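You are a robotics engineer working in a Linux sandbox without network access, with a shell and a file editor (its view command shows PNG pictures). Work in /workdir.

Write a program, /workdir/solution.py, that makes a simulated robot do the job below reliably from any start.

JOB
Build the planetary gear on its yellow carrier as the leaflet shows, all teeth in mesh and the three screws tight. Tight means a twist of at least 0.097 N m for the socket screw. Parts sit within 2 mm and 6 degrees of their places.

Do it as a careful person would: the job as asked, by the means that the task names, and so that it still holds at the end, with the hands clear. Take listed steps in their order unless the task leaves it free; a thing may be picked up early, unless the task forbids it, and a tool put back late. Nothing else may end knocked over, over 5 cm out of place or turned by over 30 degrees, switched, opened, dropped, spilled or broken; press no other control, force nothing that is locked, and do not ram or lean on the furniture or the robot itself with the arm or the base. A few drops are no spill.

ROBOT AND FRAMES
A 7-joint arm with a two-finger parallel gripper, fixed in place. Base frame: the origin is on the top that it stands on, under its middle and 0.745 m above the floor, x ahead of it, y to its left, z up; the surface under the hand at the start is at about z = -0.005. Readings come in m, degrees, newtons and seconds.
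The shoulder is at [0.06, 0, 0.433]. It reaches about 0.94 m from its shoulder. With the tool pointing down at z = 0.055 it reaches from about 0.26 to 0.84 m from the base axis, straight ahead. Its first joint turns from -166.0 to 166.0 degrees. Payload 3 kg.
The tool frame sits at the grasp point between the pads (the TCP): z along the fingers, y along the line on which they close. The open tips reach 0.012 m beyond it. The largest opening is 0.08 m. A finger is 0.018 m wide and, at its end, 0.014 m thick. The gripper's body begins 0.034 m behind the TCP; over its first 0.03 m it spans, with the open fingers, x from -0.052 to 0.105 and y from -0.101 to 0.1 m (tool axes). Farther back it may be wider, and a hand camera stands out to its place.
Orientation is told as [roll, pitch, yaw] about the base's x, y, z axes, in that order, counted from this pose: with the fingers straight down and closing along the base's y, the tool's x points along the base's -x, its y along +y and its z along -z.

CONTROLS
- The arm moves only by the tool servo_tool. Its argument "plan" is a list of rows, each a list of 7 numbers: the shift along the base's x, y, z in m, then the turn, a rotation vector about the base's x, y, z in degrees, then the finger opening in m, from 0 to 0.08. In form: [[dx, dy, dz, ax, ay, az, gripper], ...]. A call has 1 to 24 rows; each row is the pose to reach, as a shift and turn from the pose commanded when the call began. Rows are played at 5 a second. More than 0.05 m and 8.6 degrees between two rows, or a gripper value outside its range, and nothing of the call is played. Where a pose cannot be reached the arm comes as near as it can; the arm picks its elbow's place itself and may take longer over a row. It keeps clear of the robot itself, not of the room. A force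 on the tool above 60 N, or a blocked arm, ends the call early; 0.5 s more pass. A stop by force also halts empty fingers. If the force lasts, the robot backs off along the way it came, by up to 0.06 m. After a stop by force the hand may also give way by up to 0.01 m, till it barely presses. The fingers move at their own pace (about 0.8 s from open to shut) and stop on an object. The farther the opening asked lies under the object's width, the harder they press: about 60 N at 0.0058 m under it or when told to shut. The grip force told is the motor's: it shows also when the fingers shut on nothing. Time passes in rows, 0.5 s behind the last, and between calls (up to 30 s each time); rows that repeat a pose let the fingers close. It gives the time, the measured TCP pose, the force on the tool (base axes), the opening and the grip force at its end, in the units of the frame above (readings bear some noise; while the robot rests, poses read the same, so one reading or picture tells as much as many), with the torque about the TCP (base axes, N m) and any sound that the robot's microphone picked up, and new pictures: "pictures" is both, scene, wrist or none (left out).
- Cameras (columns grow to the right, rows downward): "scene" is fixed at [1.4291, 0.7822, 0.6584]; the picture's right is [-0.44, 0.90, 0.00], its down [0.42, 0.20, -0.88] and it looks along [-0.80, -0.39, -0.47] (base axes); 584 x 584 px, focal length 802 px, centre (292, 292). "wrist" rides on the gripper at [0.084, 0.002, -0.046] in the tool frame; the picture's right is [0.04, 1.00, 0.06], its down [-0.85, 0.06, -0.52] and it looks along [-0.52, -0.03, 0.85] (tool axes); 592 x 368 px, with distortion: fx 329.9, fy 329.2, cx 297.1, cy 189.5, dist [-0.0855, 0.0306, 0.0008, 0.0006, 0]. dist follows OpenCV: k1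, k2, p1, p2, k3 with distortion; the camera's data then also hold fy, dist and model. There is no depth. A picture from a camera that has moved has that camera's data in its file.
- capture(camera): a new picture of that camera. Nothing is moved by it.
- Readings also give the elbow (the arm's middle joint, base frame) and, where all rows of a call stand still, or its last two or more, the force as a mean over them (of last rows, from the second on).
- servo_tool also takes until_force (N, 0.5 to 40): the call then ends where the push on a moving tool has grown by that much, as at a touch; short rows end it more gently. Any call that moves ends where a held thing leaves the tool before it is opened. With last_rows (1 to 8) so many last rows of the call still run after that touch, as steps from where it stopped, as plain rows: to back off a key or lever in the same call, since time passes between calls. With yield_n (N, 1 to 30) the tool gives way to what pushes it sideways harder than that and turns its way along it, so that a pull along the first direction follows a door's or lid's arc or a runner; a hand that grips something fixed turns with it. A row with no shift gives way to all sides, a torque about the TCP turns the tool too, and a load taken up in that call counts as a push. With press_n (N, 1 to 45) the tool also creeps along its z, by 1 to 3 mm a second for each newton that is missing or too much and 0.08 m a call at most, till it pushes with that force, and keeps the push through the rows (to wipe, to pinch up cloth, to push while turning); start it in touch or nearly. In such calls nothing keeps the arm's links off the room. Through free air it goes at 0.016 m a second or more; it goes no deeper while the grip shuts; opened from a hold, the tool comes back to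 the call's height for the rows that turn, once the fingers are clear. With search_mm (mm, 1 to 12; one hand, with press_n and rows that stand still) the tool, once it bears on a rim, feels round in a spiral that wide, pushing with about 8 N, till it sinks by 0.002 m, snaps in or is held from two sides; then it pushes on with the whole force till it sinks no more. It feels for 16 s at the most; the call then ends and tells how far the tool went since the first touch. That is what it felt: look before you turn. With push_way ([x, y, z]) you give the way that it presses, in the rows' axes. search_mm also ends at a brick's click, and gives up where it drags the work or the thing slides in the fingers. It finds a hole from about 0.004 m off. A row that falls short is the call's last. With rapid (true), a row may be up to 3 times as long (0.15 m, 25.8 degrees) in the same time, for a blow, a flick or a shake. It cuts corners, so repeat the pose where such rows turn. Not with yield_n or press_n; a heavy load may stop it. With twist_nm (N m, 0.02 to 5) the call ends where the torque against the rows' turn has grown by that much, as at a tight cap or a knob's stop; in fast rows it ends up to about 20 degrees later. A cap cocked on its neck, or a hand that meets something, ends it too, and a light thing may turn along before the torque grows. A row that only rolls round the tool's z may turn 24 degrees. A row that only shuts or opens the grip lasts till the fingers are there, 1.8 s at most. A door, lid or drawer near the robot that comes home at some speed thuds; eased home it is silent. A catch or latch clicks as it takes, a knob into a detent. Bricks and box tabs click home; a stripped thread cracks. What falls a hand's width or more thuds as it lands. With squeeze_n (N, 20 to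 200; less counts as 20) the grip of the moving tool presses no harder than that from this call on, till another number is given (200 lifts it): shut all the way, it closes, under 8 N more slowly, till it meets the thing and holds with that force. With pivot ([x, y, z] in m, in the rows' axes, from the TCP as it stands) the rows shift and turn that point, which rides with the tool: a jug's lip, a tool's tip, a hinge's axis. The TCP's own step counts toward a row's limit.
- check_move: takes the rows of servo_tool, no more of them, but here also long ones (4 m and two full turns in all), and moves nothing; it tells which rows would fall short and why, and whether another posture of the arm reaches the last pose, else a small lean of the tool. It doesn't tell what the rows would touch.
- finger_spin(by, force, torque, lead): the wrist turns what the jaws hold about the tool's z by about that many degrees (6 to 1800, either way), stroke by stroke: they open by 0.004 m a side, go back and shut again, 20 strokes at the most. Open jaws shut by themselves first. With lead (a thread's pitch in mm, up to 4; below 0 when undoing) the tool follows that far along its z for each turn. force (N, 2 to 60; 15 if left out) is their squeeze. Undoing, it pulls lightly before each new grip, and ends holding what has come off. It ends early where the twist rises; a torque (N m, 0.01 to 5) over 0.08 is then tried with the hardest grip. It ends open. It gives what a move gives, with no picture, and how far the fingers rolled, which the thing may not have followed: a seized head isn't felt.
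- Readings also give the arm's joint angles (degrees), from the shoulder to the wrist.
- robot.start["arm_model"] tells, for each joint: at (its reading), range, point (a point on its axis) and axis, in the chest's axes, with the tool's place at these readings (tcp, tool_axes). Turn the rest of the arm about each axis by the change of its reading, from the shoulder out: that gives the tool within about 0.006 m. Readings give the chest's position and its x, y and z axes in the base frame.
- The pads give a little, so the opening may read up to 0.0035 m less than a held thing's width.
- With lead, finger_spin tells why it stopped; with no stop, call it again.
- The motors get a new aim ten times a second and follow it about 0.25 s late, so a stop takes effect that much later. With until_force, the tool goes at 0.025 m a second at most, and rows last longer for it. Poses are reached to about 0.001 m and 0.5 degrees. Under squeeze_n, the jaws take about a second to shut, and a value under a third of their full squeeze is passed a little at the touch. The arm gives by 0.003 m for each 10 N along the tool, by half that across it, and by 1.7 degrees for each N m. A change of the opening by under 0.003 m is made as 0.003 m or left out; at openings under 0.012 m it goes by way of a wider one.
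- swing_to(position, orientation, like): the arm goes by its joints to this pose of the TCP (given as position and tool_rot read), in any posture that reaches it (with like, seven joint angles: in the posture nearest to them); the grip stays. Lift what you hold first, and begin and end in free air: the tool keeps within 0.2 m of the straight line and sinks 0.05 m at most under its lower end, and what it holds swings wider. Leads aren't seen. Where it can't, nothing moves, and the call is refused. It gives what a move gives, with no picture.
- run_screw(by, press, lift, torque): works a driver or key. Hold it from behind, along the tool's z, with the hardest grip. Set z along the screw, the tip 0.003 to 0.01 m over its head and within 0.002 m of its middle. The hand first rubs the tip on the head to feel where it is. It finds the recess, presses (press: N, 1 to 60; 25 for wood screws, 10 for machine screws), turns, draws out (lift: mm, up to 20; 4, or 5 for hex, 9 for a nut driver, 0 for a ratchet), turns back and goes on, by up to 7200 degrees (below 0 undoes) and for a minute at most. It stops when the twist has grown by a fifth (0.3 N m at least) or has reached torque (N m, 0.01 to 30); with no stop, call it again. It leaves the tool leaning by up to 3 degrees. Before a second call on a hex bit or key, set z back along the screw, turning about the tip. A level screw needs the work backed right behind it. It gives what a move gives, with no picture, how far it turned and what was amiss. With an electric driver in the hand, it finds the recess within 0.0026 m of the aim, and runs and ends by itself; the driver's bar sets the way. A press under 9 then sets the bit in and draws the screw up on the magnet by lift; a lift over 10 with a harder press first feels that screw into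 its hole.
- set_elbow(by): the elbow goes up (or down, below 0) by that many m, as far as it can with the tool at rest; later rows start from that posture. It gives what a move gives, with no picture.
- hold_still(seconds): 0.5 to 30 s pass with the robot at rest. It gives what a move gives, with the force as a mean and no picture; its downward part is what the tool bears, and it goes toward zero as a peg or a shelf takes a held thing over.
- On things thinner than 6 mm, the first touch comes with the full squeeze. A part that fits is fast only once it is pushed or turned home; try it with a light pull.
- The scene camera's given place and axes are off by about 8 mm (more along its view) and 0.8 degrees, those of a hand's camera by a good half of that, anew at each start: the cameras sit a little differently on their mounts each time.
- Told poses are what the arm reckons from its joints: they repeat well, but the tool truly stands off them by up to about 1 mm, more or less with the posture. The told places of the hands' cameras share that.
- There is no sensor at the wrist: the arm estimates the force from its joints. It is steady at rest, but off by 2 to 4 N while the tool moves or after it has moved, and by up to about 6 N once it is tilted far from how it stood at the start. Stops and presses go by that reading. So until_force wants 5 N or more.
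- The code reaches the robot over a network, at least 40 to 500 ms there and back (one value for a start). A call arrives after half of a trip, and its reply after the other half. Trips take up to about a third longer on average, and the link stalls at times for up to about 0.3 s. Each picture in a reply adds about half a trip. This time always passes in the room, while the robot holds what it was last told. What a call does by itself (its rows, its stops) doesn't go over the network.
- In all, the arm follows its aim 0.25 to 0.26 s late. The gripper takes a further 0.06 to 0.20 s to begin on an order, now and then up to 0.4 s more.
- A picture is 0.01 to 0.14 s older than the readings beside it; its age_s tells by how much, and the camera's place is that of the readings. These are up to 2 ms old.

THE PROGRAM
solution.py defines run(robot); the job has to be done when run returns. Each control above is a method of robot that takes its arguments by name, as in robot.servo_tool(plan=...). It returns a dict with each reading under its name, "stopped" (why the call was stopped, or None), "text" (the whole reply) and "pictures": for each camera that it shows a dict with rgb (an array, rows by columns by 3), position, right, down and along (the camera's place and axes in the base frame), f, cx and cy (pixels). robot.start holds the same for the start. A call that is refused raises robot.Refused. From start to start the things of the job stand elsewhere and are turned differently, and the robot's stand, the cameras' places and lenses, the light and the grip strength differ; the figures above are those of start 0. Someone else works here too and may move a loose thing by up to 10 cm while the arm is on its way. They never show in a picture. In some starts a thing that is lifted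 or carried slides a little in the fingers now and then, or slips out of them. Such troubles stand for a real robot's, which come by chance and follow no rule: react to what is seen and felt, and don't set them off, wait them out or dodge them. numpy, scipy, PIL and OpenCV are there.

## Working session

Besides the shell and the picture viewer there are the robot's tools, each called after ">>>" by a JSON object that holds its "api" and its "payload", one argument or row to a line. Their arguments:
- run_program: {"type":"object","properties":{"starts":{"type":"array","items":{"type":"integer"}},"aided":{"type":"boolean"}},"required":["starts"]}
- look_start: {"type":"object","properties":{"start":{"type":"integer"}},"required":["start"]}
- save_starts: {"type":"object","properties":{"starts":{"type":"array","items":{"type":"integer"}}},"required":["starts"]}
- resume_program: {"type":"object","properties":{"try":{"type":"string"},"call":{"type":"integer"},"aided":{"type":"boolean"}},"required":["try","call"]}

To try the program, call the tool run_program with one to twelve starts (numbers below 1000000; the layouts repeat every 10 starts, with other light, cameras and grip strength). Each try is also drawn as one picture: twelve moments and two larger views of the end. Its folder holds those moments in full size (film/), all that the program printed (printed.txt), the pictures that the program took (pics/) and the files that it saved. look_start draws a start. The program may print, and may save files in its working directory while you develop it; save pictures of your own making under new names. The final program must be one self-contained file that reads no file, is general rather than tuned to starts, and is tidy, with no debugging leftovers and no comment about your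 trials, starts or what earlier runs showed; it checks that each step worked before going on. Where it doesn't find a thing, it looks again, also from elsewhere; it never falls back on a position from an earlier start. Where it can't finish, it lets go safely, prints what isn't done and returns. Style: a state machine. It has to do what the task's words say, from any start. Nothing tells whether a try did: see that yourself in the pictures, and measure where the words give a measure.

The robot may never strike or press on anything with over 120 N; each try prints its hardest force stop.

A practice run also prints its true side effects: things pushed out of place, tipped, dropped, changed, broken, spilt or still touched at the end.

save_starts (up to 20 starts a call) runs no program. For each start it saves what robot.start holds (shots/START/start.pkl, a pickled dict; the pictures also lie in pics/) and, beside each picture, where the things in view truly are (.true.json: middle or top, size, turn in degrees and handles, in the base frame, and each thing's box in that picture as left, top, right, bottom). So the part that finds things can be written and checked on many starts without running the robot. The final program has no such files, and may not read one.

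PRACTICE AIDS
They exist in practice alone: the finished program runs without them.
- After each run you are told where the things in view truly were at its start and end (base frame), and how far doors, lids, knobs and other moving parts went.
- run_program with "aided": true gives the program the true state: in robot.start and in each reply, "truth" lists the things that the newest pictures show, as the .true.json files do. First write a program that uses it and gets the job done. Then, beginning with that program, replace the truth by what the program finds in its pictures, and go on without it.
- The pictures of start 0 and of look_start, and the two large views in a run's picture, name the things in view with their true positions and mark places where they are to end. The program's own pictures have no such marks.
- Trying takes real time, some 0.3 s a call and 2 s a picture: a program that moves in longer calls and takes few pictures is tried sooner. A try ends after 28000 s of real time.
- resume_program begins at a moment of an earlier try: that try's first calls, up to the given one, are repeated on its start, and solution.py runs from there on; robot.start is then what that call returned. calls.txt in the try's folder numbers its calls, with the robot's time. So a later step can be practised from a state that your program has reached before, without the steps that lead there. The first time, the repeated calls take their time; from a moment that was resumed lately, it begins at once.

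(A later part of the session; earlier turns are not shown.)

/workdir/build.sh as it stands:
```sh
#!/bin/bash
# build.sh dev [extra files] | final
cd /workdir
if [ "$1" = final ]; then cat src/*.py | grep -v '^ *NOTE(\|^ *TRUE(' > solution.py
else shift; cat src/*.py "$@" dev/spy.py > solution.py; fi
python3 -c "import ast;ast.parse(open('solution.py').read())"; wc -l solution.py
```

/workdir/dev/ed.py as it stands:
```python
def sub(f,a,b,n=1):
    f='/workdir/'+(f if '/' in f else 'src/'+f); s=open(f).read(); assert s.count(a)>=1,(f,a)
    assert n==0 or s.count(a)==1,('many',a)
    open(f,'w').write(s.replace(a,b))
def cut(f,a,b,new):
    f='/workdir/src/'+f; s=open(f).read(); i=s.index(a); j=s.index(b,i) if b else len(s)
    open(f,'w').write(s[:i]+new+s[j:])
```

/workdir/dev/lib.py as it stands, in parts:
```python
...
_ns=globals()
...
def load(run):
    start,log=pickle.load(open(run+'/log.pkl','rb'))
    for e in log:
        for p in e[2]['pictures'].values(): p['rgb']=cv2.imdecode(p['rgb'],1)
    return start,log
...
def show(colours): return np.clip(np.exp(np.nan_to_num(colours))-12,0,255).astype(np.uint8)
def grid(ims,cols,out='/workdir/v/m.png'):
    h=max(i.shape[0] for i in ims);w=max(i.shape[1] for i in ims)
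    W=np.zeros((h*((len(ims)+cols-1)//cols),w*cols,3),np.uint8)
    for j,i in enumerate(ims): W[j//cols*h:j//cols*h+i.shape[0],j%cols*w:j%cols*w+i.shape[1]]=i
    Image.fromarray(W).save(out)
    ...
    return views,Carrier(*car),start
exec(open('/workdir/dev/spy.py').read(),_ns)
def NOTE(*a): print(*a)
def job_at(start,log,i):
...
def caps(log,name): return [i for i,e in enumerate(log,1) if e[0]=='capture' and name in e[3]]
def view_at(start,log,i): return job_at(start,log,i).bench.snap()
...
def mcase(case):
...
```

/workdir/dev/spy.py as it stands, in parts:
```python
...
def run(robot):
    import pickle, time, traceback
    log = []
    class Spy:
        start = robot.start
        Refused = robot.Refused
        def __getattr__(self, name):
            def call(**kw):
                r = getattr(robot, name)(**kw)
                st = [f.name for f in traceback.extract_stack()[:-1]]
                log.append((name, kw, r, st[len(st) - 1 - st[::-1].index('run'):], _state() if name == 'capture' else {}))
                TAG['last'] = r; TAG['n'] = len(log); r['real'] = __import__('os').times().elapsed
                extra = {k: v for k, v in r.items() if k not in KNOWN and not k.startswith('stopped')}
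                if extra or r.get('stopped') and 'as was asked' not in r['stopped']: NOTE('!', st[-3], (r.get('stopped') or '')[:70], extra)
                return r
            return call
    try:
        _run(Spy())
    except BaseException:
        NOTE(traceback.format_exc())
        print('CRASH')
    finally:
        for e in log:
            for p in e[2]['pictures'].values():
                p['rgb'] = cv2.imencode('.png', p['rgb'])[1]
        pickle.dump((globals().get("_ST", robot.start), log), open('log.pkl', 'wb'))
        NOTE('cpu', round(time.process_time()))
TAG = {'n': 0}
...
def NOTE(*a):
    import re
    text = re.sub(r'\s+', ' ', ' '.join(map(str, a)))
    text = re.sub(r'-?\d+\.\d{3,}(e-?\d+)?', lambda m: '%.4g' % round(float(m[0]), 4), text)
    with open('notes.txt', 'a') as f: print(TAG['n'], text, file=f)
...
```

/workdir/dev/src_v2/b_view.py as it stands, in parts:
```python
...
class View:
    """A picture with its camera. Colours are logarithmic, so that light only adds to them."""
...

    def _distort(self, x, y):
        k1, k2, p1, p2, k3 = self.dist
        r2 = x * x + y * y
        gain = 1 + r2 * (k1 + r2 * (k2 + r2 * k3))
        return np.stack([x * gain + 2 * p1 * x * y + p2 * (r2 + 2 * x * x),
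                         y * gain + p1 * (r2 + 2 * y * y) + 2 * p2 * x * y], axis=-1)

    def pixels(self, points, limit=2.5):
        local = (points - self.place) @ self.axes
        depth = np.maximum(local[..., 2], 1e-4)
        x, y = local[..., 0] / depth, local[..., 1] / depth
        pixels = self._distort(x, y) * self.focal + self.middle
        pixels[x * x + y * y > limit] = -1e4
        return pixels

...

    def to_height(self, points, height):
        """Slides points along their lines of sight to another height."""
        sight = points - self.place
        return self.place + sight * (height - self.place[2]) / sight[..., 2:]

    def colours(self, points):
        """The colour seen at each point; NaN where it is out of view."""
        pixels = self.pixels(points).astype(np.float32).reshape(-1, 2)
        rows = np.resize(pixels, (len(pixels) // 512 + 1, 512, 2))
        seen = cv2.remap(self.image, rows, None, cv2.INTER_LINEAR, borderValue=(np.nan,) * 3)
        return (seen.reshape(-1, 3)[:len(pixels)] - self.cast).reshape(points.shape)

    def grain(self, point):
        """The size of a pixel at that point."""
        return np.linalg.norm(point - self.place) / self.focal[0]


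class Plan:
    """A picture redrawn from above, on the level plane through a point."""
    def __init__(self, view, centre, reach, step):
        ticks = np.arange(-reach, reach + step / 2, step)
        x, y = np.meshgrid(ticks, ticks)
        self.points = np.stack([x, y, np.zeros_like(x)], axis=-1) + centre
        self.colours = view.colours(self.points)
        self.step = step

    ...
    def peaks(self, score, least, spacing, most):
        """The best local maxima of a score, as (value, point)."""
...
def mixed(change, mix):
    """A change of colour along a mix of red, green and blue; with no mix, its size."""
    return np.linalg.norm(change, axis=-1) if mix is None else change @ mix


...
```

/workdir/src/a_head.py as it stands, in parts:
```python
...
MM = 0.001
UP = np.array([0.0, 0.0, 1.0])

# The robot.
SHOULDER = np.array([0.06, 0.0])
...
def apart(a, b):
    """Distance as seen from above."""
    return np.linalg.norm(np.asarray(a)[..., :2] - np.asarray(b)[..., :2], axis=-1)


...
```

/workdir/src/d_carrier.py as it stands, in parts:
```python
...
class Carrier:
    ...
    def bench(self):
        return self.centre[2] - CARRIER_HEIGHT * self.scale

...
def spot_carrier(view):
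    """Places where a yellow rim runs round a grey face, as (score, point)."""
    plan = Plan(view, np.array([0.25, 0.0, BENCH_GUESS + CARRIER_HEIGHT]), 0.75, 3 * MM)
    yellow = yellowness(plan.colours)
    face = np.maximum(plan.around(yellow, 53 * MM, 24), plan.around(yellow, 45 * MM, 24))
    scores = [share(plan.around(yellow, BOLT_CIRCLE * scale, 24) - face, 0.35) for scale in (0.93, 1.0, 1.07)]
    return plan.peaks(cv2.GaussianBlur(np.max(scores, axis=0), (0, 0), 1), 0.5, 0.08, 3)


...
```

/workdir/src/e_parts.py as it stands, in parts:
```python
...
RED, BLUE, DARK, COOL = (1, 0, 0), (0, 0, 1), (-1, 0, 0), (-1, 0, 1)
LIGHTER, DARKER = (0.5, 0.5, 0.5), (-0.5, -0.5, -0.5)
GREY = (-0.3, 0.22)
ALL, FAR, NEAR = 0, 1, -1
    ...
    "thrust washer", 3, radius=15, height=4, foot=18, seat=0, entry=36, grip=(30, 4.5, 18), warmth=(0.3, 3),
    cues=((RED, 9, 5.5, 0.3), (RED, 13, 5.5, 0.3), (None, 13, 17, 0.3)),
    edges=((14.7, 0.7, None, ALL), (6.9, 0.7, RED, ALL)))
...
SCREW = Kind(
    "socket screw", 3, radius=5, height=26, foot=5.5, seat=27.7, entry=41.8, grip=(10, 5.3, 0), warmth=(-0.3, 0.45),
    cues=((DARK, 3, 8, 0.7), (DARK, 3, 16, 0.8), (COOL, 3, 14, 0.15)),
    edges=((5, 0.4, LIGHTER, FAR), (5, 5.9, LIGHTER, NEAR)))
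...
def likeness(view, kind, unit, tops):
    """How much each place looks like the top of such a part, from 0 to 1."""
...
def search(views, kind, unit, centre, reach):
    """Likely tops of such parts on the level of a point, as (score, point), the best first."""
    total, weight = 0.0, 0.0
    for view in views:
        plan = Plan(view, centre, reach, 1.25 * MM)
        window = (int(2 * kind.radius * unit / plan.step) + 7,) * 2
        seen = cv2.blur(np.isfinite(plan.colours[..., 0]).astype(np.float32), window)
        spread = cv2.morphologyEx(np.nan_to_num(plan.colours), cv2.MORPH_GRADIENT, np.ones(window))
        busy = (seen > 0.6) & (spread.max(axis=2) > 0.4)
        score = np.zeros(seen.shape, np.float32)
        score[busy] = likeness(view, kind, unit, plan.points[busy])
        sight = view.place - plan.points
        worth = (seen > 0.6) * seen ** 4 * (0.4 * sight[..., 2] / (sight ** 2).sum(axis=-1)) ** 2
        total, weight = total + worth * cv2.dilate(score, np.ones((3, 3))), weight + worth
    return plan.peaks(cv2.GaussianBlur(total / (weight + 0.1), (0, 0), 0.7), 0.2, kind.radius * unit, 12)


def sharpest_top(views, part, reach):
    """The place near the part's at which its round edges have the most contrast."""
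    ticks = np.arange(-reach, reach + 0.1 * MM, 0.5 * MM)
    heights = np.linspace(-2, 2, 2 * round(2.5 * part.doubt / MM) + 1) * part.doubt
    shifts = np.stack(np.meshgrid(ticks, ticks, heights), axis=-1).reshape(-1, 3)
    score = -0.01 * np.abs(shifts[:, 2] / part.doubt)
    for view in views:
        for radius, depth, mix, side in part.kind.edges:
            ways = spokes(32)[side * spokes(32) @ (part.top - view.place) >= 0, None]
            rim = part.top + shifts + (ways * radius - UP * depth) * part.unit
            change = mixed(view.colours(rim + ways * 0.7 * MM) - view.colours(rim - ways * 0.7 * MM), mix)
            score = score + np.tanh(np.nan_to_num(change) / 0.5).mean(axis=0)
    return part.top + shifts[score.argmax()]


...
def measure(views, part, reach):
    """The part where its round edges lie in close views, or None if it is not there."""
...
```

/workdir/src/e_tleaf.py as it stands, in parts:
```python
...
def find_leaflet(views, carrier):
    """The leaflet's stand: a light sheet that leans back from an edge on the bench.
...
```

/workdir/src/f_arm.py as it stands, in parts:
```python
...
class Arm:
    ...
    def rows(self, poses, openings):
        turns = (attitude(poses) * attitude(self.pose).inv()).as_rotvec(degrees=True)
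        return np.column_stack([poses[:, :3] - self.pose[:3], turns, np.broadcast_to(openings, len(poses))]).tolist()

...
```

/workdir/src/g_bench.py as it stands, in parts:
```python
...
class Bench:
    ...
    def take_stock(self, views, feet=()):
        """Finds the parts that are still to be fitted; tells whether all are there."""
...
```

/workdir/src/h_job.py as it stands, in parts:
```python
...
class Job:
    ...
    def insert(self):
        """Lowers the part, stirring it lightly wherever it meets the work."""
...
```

```bash
cd /workdir && python3 - <<'E'
import sys; sys.path.insert(0,'dev')
from ed import *
sub('b_view.py','''    """A change of colour along a mix of red, green and blue; with no mix, its size."""
    return np.linalg.norm(change, axis=-1) if mix is None else change @ mix
''','''    """A change of colour along a mix of red, green and blue, or the best of several; with no mix, its size."""
    return np.linalg.norm(change, axis=-1) if mix is None else (change @ np.atleast_2d(mix).T).max(axis=-1)
''')
sub('e_parts.py','GREY = (-0.3, 0.22)','BRASSY = ((1, 0, 0), (1, 0, -1))\nGREY = (-0.3, 0.22)')
sub('e_parts.py','cues=((RED, 9, 5.5, 0.3), (RED, 13, 5.5, 0.3),','cues=((BRASSY, 9, 5.2, 0.3), (BRASSY, 13, 5.2, 0.3),')
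E
cd dev; cat st.py; cat > /tmp/q.py <<'E'
import sys,re; sys.path.insert(0,'/workdir/dev')
from lib import *
S=pickle.load(open('mset.pkl','rb')); rows={}
import lib; notes=[]; lib._ns['NOTE']=lambda *a:notes.append(a)
for key,case in S.items():
    if 'washer' not in case[1][0][1]['part'][0]: continue
    views,part=mcase(case); notes.clear(); f=measure(views,part,7*MM)
    rows.setdefault(key[0][9:],[]).append(('%.2f'%notes[0][6])[-3:]+('' if f else 'F%.1f'%notes[0][8]))
print(' | '.join(k+': '+' '.join(v) for k,v in rows.items()))
E
python3 /tmp/q.py
```

```text
# true and false scores of the first survey in aided runs
from lib import *
import lib; lib._ns['NOTE']=lambda *a:None
for run in sys.argv[1:]:
    start,log=load(run)
    first=next(i for i,e in enumerate(log,1) if 'look_at_part' in e[3])
    c=[i for i in caps(log,'look_down_at') if i<first]; k=caps(log,'look_at_part')[0]; s=log[k-1][4]
    views=[]
    for i in c:
        log[i-1][4].update({x:s[x] for x in('mount','cast','carrier','leaflet')}); views.append(view_at(start,log,i))
    car=Carrier(*s['carrier']); u=car.scale*MM
    T=[(t['name'],np.array(t['centre'])) for t in start['truth']]+[(p[0],p[1]) for p in s['loose'] if 'screw' in p[0]]
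    out=[]
    for kind in ORDER:
        f=search(views,kind,u,np.append(car.centre[:2],car.bench+kind.foot*MM+kind.height*u),0.55)
        tr=[];fa=[]
        for sc,p in f:
            if apart(p,car.centre)<0.08: continue
            n,q=min(T,key=lambda t:apart(t[1],p)); d=apart(q,p)
            (tr.append(sc) if n==kind.name and d<0.012 else fa.append((sc,n.split()[1 if n.split()[0] in('thrust','needle','spacer','socket') else 0][:4] if d<0.025 else '-')))
        lo=min(tr) if len(tr)>=kind.count else 0
        if lo<0.55 or fa and fa[0][0]>lo-0.3: out.append(f"{kind.name.split()[1][:5] if kind not in(SUN,RING,PLANET) else kind.name[:4]} {lo:.2f}/"+','.join(f'{a:.2f}{b}' for a,b in fa[:2]))
    print(run[-2:],' | '.join(out),flush=True)
21: .00 .00 .00 | 22: .00 .99 .00 | 23: .00 .99 .00 | 24: .00 .00 .00 | 25: .00 .00 .00 | 26: .99 .98 .00 | 27: .00 .00 .00 | 29: .00 .00 .00 .46F0.8 .53F1.0 .57F1.0 .50F1.1 .49F0.9 | 34: .00 .00 .43F0.8 .00 .00 | 38: .00 .00 .00 | 40: .00 .00 .00 | 41: .00 .00 .00 | 42: .00 .00 .00 | 43: .00 .00 .00 | 44: .00 .00 .00 | 45: .00 .00 .00 | 46: .97 .99 .99 | 47: .00 .00 .00 | 48: .00 .00 .00 | 49: .00 .00 .00
```

```bash
cd /workdir/dev && sed -i "s/T=\[(t\['name'\],np.array(t\['centre'\])) for t in start\['truth'\]\]+\[(p\[0\],p\[1\]) for p in s\['loose'\] if 'screw' in p\[0\]\]/T=[(p[0],p[1]) for p in s['loose']]/" st.py && (python3 st.py ../runs/027_start4[0-4] > /tmp/a.txt & python3 st.py ../runs/027_start4[5-9] > /tmp/b.txt; wait; cat /tmp/a.txt /tmp/b.txt)
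```

```text
40 
41 
42 screw 0.64/0.36-,0.34coll
43 screw 0.71/0.47-,0.42-
44 
45 screw 0.87/0.64-,0.38coll
46 washe 0.86/0.57bear,0.46coll | screw 0.71/0.45coll,0.41-
47 screw 0.77/0.49-,0.36coll
48 screw 0.83/0.76-,0.34coll
49 
```

```bash
cd /workdir/dev && cat > /tmp/q.py <<'E'
import sys,re; sys.path.insert(0,'/workdir/dev')
from lib import *
import lib; lib._ns['NOTE']=lambda *a:None
ims=[]
for run in ('../runs/027_start45','../runs/027_start48','../runs/027_start42'):
    start,log=load(run)
    first=next(i for i,e in enumerate(log,1) if 'look_at_part' in e[3])
    c=[i for i in caps(log,'look_down_at') if i<first]; k=caps(log,'look_at_part')[0]; s=log[k-1][4]
    views=[]
    for i in c:
        log[i-1][4].update({x:s[x] for x in('mount','cast','carrier','leaflet')}); views.append(view_at(start,log,i))
    car=Carrier(*s['carrier']); u=car.scale*MM; kind=SCREW
    f=[x for x in search(views,kind,u,np.append(car.centre[:2],car.bench+kind.foot*MM+kind.height*u),0.55) if apart(x[1],car.centre)>.08][:5]
    print([(round(float(a),2),b.round(3).tolist()) for a,b in f], s['key'][0])
    for sc,p in f:
        v=min([v for v in views if np.isfinite(v.colours(p[None])).all()],key=lambda v:np.linalg.norm(v.place-p))
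        im=show(Plan(v,p,0.05,0.0005).colours).copy(); cv2.drawMarker(im,(100,100),(255,0,0),0,5); ims.append(im)
grid(ims,5)
E
python3 /tmp/q.py
```

```text
[(0.92, [0.889, -0.055, 0.024]), (0.92, [0.881, -0.086, 0.024]), (0.87, [0.874, -0.117, 0.024]), (0.64, [0.905, 0.004, 0.024]), (0.38, [0.194, -0.217, 0.024])] (array([ 0.9006, -0.0006,  0.0987]), 0.009495964830995027)
[(0.97, [0.667, 0.446, 0.022]), (0.96, [0.696, 0.431, 0.022]), (0.83, [0.725, 0.416, 0.022]), (0.76, [0.613, 0.479, 0.022]), (0.34, [0.391, -0.246, 0.022])] (array([0.6172, 0.4723, 0.0977]), 0.009639271653054055)
[(0.75, [0.355, 0.758, 0.023]), (0.69, [0.39, 0.754, 0.023]), (0.64, [0.425, 0.75, 0.023]), (0.36, [0.287, 0.763, 0.023]), (0.34, [0.307, 0.045, 0.023])] (array([0.2958, 0.7641, 0.1039]), 0.010272409227544459)
```

View /workdir/v/m.png

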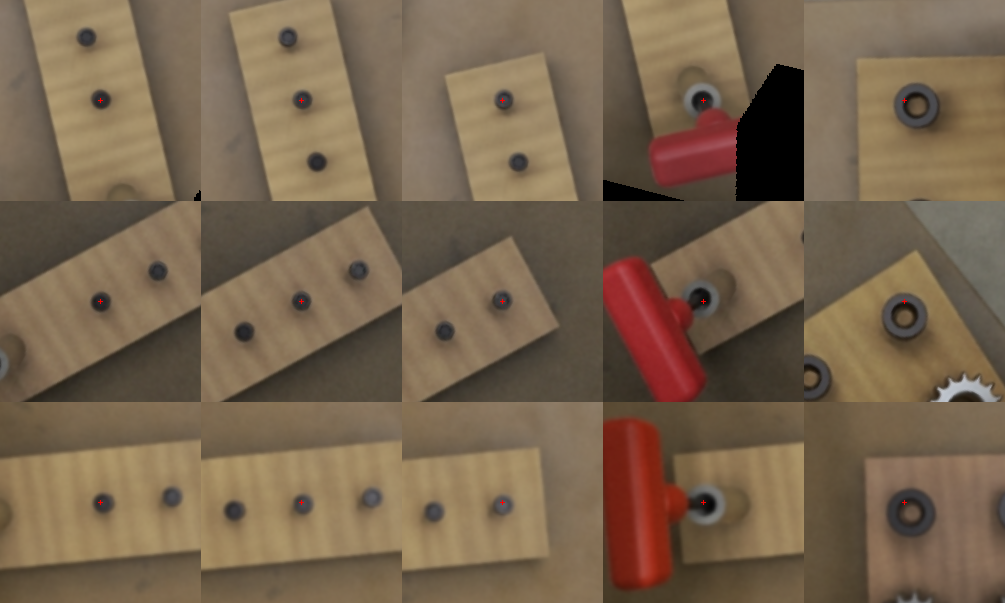

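```bash
cd /workdir && python3 - <<'E'
import sys; sys.path.insert(0,'dev')
from ed import *
sub('e_parts.py','cues=((DARK, 3, 8, 0.7), (DARK, 3, 16, 0.8), (COOL, 3, 14, 0.15))','cues=((DARK, 3, 8, 0.6), (DARK, 3, 16, 0.7), (COOL, 3, 7.5, 0.2), (COOL, 3, 14, 0.15))')
E
cd dev; sed -i 's/lo-0.3/lo-0.45/' st.py; (python3 st.py ../runs/027_start4[0-4] > /tmp/a.txt & python3 st.py ../runs/027_start4[5-9] > /tmp/b.txt; wait; cat /tmp/a.txt /tmp/b.txt)
```

```text
40 washe 0.99/0.59bear,0.50coll | beari 0.87/0.48scre,0.48scre
41 washe 0.91/0.47bear,0.47bear | beari 0.89/0.48scre,0.45scre | sun  0.66/0.25plan,0.21plan
42 sun  0.60/0.22plan,0.20-
43 butto 0.99/0.55sun,0.33plan | sun  0.67/0.24plan,0.23plan
44 washe 0.90/0.57plan,0.51bear | beari 0.96/0.55scre,0.51scre | sun  0.81/0.49plan
45 beari 0.91/0.50scre,0.47scre | sun  0.67/0.28plan,0.21-
46 washe 0.86/0.57bear,0.46coll
47 washe 0.97/0.56plan,0.46coll | beari 0.91/0.59plan,0.46scre | sun  0.55/0.24plan,0.23plan
48 washe 0.93/0.49bear,0.47coll | beari 0.91/0.48scre,0.43scre | sun  0.66/0.21plan
49 washe 0.84/0.48bear,0.47bear | beari 0.91/0.50scre,0.48scre
```

```bash
cd /workdir && ./build.sh dev
```

```text
1795 solution.py
```

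>>> {"api": "run_program", "payload": {
  "starts": [40,50,51,52,53,54,55,56,57,58,59,61]
}}

```text
start 40: the simulator could not run this start; take another

start 50: the simulator could not run this start; take another

start 51: the simulator could not run this start; take another

start 52: the simulator could not run this start; take another

start 53: the simulator could not run this start; take another

start 54: the simulator could not run this start; take another

start 55: the simulator could not run this start; take another

start 56: the simulator could not run this start; take another

start 57: the program did not end by itself; ended at 101 s after 72 calls; force stops 0; side effects: none; picture: runs/030_start57/film.png
truly, at the start (base frame, m): thrust washer middle [0.536, 0.384, 0.013], turned -21.0 degrees; thrust washer middle [0.543, 0.323, 0.013], turned -3.0 degrees; thrust washer middle [0.551, 0.261, 0.013], turned -155.0 degrees; needle bearing middle [0.596, 0.372, 0.012], turned 162.0 degrees; needle bearing middle [0.603, 0.342, 0.012], turned -102.0 degrees; needle bearing middle [0.6, 0.282, 0.012], turned -35.0 degrees; planet gear middle [0.659, 0.399, 0.012], turned -38.0 degrees; planet gear middle [0.667, 0.338, 0.012], turned -55.0 degrees; planet gear middle [0.657, 0.265, 0.012], turned 85.0 degrees; spacer collar middle [0.721, 0.407, 0.015], turned -173.0 degrees; spacer collar middle [0.729, 0.345, 0.015], turned -173.0 degrees; spacer collar middle [0.736, 0.284, 0.015], turned -173.0 degrees; thrust button middle [0.507, 0.174, -0.003], turned -161.0 degrees; sun gear middle [0.643, 0.175, 0.025], turned 175.0 degrees; ring gear middle [0.158, 0.294, 0.005], turned 149.0 degrees; keeper plate middle [0.181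, 0.149, 0.004], turned -165.0 degrees
truly, at the end (base frame, m): thrust washer middle [0.536, 0.384, 0.013], turned -21.0 degrees; thrust washer middle [0.543, 0.323, 0.013], turned -3.0 degrees; thrust washer middle [0.551, 0.261, 0.013], turned -155.0 degrees; needle bearing middle [0.596, 0.372, 0.012], turned 162.0 degrees; needle bearing middle [0.603, 0.342, 0.012], turned -102.0 degrees; needle bearing middle [0.6, 0.282, 0.012], turned -35.0 degrees; planet gear middle [0.659, 0.399, 0.012], turned -38.0 degrees; planet gear middle [0.667, 0.338, 0.012], turned -55.0 degrees; planet gear middle [0.657, 0.265, 0.012], turned 85.0 degrees; spacer collar middle [0.721, 0.407, 0.015], turned -173.0 degrees; spacer collar middle [0.729, 0.345, 0.015], turned -173.0 degrees; spacer collar middle [0.736, 0.284, 0.015], turned -173.0 degrees; thrust button middle [0.507, 0.174, -0.003], turned -161.0 degrees; sun gear middle [0.643, 0.175, 0.025], turned 175.0 degrees; ring gear middle [0.158, 0.294, 0.005], turned 149.0 degrees; keeper plate middle [0.181, 0.149, 0.004], turned -165.0 degrees

start 58: the simulator could not run this start; take another

start 59: the simulator could not run this start; take another

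start 61: the simulator could not run this start; take another
```

```bash
cd /workdir; df -h . /tmp | cat; free -m; du -sh runs dev shots; ls runs | tail -5; ls -la runs/030_start57; cat runs/030_start57/printed.txt | tail; tail -3 runs/030_start57/calls.txt; tail -3 runs/030_start57/notes.txt; ps aux --sort=-rss | head -5 | cut -c1-150
```

```text
Filesystem      Size  Used Avail Use% Mounted on
/dev/vda        252G  4.2G   77G   6% /
/dev/vda        252G  4.2G   77G   6% /
               total        used        free      shared  buff/cache   available
Mem:            3984         317        3723          13         135        3667
Swap:              0           0           0
2.5G	runs
211M	dev
95M	shots
030_start56
030_start57
030_start58
030_start59
030_start61
total 1272
drwxr-xr-x  4 agent agent    4096 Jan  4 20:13 .
drwxr-xr-x 71 agent agent    4096 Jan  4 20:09 ..
-rw-r--r--  1 agent agent    1423 Jan  1  1970 calls.txt
drwxr-xr-x  2 agent agent    4096 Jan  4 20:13 film
-rw-r--r--  1 agent agent 1187463 Jan  1  1970 film.png
-rw-r--r--  1 agent agent    1103 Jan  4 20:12 notes.txt
drwxr-xr-x  2 agent agent    4096 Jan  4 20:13 pics
-rw-r--r--  1 agent agent       0 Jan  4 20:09 printed.txt
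-rw-r--r--  1 agent agent   88606 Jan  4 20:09 solution.py
70 99.0 s check_move
71 100.4 s servo_tool
72 100.5 s capture
45 stock thrust washer [0.5509 0.261 0.0152] 0.81
45 stock thrust washer [0.5359 0.3847 0.0152] 0.8
45 stock sun gear [0.6434 0.1772 0.057 ] 0.55
USER       PID %CPU %MEM    VSZ   RSS TTY      STAT START   TIME COMMAND
root         1  0.2  0.3  67112 14604 ?        S<Ll 07:43   2:13 /process_api --firecracker-init --addr 0.0.0.0:2024 --max-ws-buffer-size 32768 --bloc
agent    29115  0.0  0.1   7112  4180 ?        R    20:20   0:00 ps aux --sort=-rss
agent      449  0.0  0.0   6224  3448 ?        Ss   07:43   0:00 bash /dev/fd/3
```

```bash
cd /workdir && ls -d runs/029* runs/030*; for d in runs/029* runs/030*; do echo $d $(ls $d | tr '\n' ' ') $(tail -1 $d/notes.txt 2>/dev/null | cut -c1-80) $(stat -c %y $d/notes.txt 2>/dev/null| cut -c12-19); done; dmesg 2>/dev/null | tail -5; cat > /tmp/q.py <<'E'
import sys,re,resource,time; sys.path.insert(0,'/workdir/dev')
from lib import *
import lib; lib._ns['NOTE']=lambda *a:None
start,log=pickle.load(open('runs/027_start47/log.pkl','rb')); log=log[:90]
for e in log:
    for p in e[2]['pictures'].values(): p['rgb']=cv2.imdecode(p['rgb'],1)
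rss=lambda: resource.getrusage(0).ru_maxrss//1024
print(rss())
first=next(i for i,e in enumerate(log,1) if 'look_at_part' in e[3])
c=[i for i in caps(log,'look_down_at') if i<first]; k=caps(log,'look_at_part')[0]; s=log[k-1][4]
views=[]
for i in c:
    log[i-1][4].update({x:s[x] for x in('mount','cast','carrier','leaflet')}); views.append(view_at(start,log,i))
print(rss()); j=job_at(start,log,k); t=time.time()
spot_carrier(views[0]); print('spot',rss(),time.time()-t)
find_leaflet(views[:7],j.bench.carrier); print('leaf',rss(),time.time()-t)
j.bench.take_stock(views); print('stock',rss(),time.time()-t)
E
python3 /tmp/q.py
```

```text
runs/030_start40
runs/030_start50
runs/030_start51
runs/030_start52
runs/030_start53
runs/030_start54
runs/030_start55
runs/030_start56
runs/030_start57
runs/030_start58
runs/030_start59
runs/030_start61
runs/029*
runs/030_start40 notes.txt pics printed.txt solution.py 77 plan 3.231 Hold(pitch=0, twist=0) [ 0.577 0.1968 0.0101 126. 0. 0. ] 20:19:58
runs/030_start50 notes.txt pics printed.txt solution.py 82 replan 3.152 Hold(pitch=0, twist=0) [ 0.5773 0.1964 0.0105 126. 0. 0. ] 20:18:34
runs/030_start51 notes.txt pics printed.txt solution.py 79 plan 3.494 Hold(pitch=6, twist=0) [ 0.2429 -0.2801 0.0121 -48. 6. 0. ] 20:20:14
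runs/030_start52 notes.txt pics printed.txt solution.py 76 plan 3.48 Hold(pitch=6, twist=0) [ 0.234 0.2542 0.007 72. 6. 0. ] 20:19:12
runs/030_start53 notes.txt pics printed.txt solution.py 75 plan 4.608 Hold(pitch=-6, twist=0) [ 0.348 0.1511 0.012 156. -6. 0. ] 20:20:12
runs/030_start54 notes.txt pics printed.txt solution.py 76 plan 4.543 Hold(pitch=6, twist=0) [0.2991 0.2628 0.0112 6. 6. 0. ] 20:19:38
runs/030_start55 notes.txt pics printed.txt solution.py 76 plan 4.316 Hold(pitch=6, twist=0) [ 0.3518 -0.0302 0.0103 0. 6. 0. ] 20:19:59
runs/030_start56 notes.txt pics printed.txt solution.py 91 carrier 0.02 0 (array([-0.1473, -0.1623, -0.0595]), -0.0138) 20:18:14
runs/030_start57 calls.txt film film.png notes.txt pics printed.txt solution.py 45 stock sun gear [0.6434 0.1772 0.057 ] 0.55 20:12:41
runs/030_start58 notes.txt pics printed.txt solution.py 70 plan 4.922 Hold(pitch=-6, twist=0) [ 0.2951 0.0388 0.0069 162. -6. 0. ] 20:18:59
runs/030_start59 notes.txt pics printed.txt solution.py 73 plan 4.316 Hold(pitch=6, twist=0) [ 0.1927 0.3183 0.0137 78. 6. 0. ] 20:19:55
runs/030_start61 notes.txt pics printed.txt solution.py 79 plan 3.511 Hold(pitch=6, twist=0) [ 0.2426 -0.2796 0.0122 -48. 6. 0. ] 20:20:14
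142
168
spot 290 0.23949241638183594
leaf 290 7.1392152309417725
stock 524 40.89509654045105ls: cannot access 'runs/029*': No such file or directory
ls: cannot access 'runs/029*': No such file or directory
```

```bash
cd /workdir && python3 - <<'E'
import sys; sys.path.insert(0,'dev')
from ed import *
cut('b_view.py','''        pixels = self.pixels(points).astype(np.float32).reshape(-1, 2)''','    def grain','''        flat = points.reshape(-1, 3)
        seen = np.empty(flat.shape, np.float32)
        for first in range(0, len(flat), BATCH):
            pixels = self.pixels(flat[None, first:first + BATCH]).astype(np.float32)
            seen[first:first + BATCH] = cv2.remap(self.image, pixels, None, cv2.INTER_LINEAR, borderValue=(np.nan,) * 3)
        return (seen - self.cast).reshape(points.shape)

''')
sub('a_head.py','''UP = np.array([0.0, 0.0, 1.0])
''','''UP = np.array([0.0, 0.0, 1.0])
BATCH = 8000  # points that are worked on at once
''')
sub('b_view.py','''        x, y = np.meshgrid(ticks, ticks)
        self.points = np.stack([x, y, np.zeros_like(x)], axis=-1) + centre
''','''        self.points = np.stack(np.broadcast_arrays(centre[0] + ticks, centre[1] + ticks[:, None], centre[2]), axis=-1)
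''')
cut('e_parts.py','''        spread = cv2.morphologyEx''','def sharpest_top','''        spread = cv2.morphologyEx(cv2.patchNaNs(plan.colours), cv2.MORPH_GRADIENT, np.ones(window))
        shown = seen > 0.6
        busy = shown & (np.maximum.reduce(cv2.split(spread)) > 0.4)
        score, worth = np.zeros((2, *seen.shape), np.float32)
        batches = np.array_split(plan.points[busy], busy.sum() // BATCH + 1)
        score[busy] = np.concatenate([likeness(view, kind, unit, tops) for tops in batches])
        sight = view.place - plan.points[shown]
        worth[shown] = seen[shown] ** 4 * (0.4 * sight[:, 2] / (sight ** 2).sum(axis=1)) ** 2
        total, weight = total + worth * cv2.dilate(score, np.ones((3, 3))), weight + worth
    return plan.peaks(cv2.GaussianBlur(total / (weight + 0.1), (0, 0), 0.7), 0.2, kind.radius * unit, 12)


''')
E
cat >> /tmp/q.py <<'E'
import cProfile,pstats
cProfile.run('j.bench.take_stock(views)','/tmp/prof'); pstats.Stats('/tmp/prof').sort_stats('tottime').print_stats(10)
print([(p.kind.name[:8],*p.top.round(3).tolist()) for p in j.bench.loose][:5])
E
python3 /tmp/q.py | cut -c1-170 | grep -v '^$'
```

```text
143
168
spot 290 0.26061201095581055
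leaf 290 6.704165935516357
stock 293 30.45635485649109
Mon Jan  4 20:23:30 2027    /tmp/prof
         997804 function calls in 23.104 seconds
   Ordered by: internal time
   List reduced from 141 to 10 due to restriction <10>
   ncalls  tottime  percall  cumtime  percall filename:lineno(function)
    45904    7.290    0.000   10.333    0.000 /workdir/src/b_view.py:41(pixels)
    45904    3.123    0.000    3.123    0.000 {remap}
    45904    2.530    0.000    3.043    0.000 /workdir/src/b_view.py:34(_distort)
      135    2.220    0.016    2.220    0.016 {morphologyEx}
     6861    1.911    0.000   15.517    0.002 /workdir/src/b_view.py:61(colours)
     6726    1.483    0.000   11.587    0.002 /workdir/src/e_parts.py:98(ring)
    11093    1.058    0.000    1.058    0.000 {method 'reduce' of 'numpy.ufunc' objects}
        9    0.966    0.107   23.098    2.566 /workdir/src/e_parts.py:113(search)
     1084    0.329    0.000   13.124    0.012 /workdir/src/e_parts.py:94(likeness)
[('ring gea', 0.159, 0.295, 0.018), ('keeper p', 0.177, 0.156, 0.016), ('planet g', 0.666, 0.339, 0.023), ('planet g', 0.659, 0.399, 0.023), ('planet g', 0.656, 0.266, 0.
```

```bash
cd /workdir && python3 - <<'E'
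import sys; sys.path.insert(0,'dev')
from ed import *
sub('b_view.py','self.pixels(flat[None, first:first + BATCH]).astype(np.float32)','self.pixels(flat[first:first + BATCH]).astype(np.float32)[None]')
cut('b_view.py','''    def _distort(self, x, y):''','    def to_height','''    def _distort(self, x, y):
        k1, k2, p1, p2, k3 = self.dist
        r2 = x * x + y * y
        gain = 1 + r2 * (k1 + r2 * (k2 + r2 * k3)) + 2 * (p1 * y + p2 * x)
        return x * gain + p2 * r2, y * gain + p1 * r2

    def pixels(self, points, limit=2.5):
        """Where rows of points show in the picture; far outside it for those beyond the lens's model."""
        local = self.axes.T @ points.T - (self.place @ self.axes)[:, None]
        x, y = local[:2] / np.maximum(local[2], 1e-4)
        pixels = self._distort(x, y) * self.focal[:, None] + self.middle[:, None]
        return np.column_stack(np.where(x * x + y * y > limit, -1e4, pixels))

''')
sub('d_carrier.py','0.75, 3 * MM)','0.75, 4 * MM)')
sub('d_carrier.py','(0, 0), 1), 0.5, 0.08, 3)','(0, 0), 0.7), 0.5, 0.08, 3)')
sub('dev/spy.py','''                r = getattr(robot, name)(**kw)
''','''                pack(); r = getattr(robot, name)(**kw)
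''')
sub('dev/spy.py','''    class Spy:''','''    def pack():
        for p in log[-1][2]['pictures'].values() if log else ():
            if p['rgb'].ndim == 3: p['rgb'] = cv2.imencode('.png', p['rgb'])[1]
    class Spy:''')
sub('dev/spy.py','''        for e in log:
            for p in e[2]['pictures'].values():
                p['rgb'] = cv2.imencode('.png', p['rgb'])[1]
''','''        pack()
''')
sub('dev/spy.py',"NOTE('cpu', round(time.process_time()))","NOTE('cpu', round(time.process_time()), __import__('resource').getrusage(0).ru_maxrss // 1024)")
E
grep -n 'rays\|\.pixels(' src/*.py; python3 /tmp/q.py | cut -c1-170 | grep -v '^$' | head -14; cat > /tmp/q2.py <<'E'
import sys,re,resource,time; sys.path.insert(0,'/workdir/dev')
from lib import *
C={}
for k in range(10):
    start,log=pickle.load(open(f'runs/027_start4{k}/log.pkl','rb')); C[k]=[e[4] for e in log if e[4]][25]['carrier'][0]; del log
for k in range(1000,1020):
    if k==1005: continue
    s=pickle.load(open(f'shots/{k}/start.pkl','rb'))
    sp=sorted([x for p in s['pictures'].values() for x in spot_carrier(View(p))],key=lambda x:-x[0])
    print(k,[(round(float(a),2),int(apart(b,C[k%10])*1000)) for a,b in sp],int(apart(s['position'],C[k%10])*1000),end=' | ')
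E
python3 /tmp/q2.py
```

```text
src/b_view.py:27:        pixels = self.pixels(corners, limit=9.0)
src/b_view.py:57:            pixels = self.pixels(flat[first:first + BATCH]).astype(np.float32)[None]
src/b_view.py:71:        self.points = np.stack(np.broadcast_arrays(centre[0] + ticks, centre[1] + ticks[:, None], centre[2]), axis=-1)
src/d_carrier.py:89:            sightings.append((view, found[1], view.pixels(found[2])))
src/d_carrier.py:98:            off.append((view.pixels(holes[numbers]) - pixels).ravel())
143
168
spot 234 0.11063456535339355
leaf 234 5.236037015914917
stock 286 18.16401195526123
Mon Jan  4 20:27:07 2027    /tmp/prof
         1135516 function calls in 11.912 seconds
   Ordered by: internal time
   List reduced from 144 to 10 due to restriction <10>
   ncalls  tottime  percall  cumtime  percall filename:lineno(function)
    45904    2.021    0.000    2.021    0.000 {remap}
    45904    1.971    0.000    3.550    0.000 /workdir/src/b_view.py:40(pixels)
      135    1.467    0.011    1.467    0.011 {morphologyEx}
     6861    1.285    0.000    6.944    0.001 /workdir/src/b_view.py:52(colours)
1000 [(0.97, 4), (0.95, 37)] 309 | 1001 [(0.99, 6), (0.9, 20)] 385 | 1002 [(0.96, 22)] 256 | 1003 [(0.97, 5), (0.87, 4), (0.63, 760)] 139 | 1004 [(0.92, 32), (0.92, 1)] 286 | 1006 [(0.93, 9), (0.88, 11), (0.78, 310)] 303 | 1007 [(0.97, 55)] 195 | 1008 [(0.91, 6), (0.7, 3)] 134 | 1009 [(0.97, 23), (0.51, 8)] 215 | 1010 [(0.94, 6), (0.6, 9)] 192 | 1011 [(0.97, 26), (0.53, 147)] 85 | 1012 [(0.97, 4), (0.94, 52), (0.6, 363)] 176 | 1013 [(0.94, 4), (0.92, 28)] 178 | 1014 [(0.91, 43), (0.7, 8), (0.61, 247)] 147 | 1015 [(0.97, 5), (0.91, 10)] 307 | 1016 [(0.96, 9), (0.65, 333), (0.55, 677)] 337 | 1017 [(0.91, 19)] 185 | 1018 [(0.88, 44), (0.69, 6), (0.57, 391)] 231 | 1019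 [(0.94, 8), (0.9, 12)] 220 | 
```

```bash
cd /workdir && rm -rf runs/030_* && ./build.sh dev
```

```text
1791 solution.py
```

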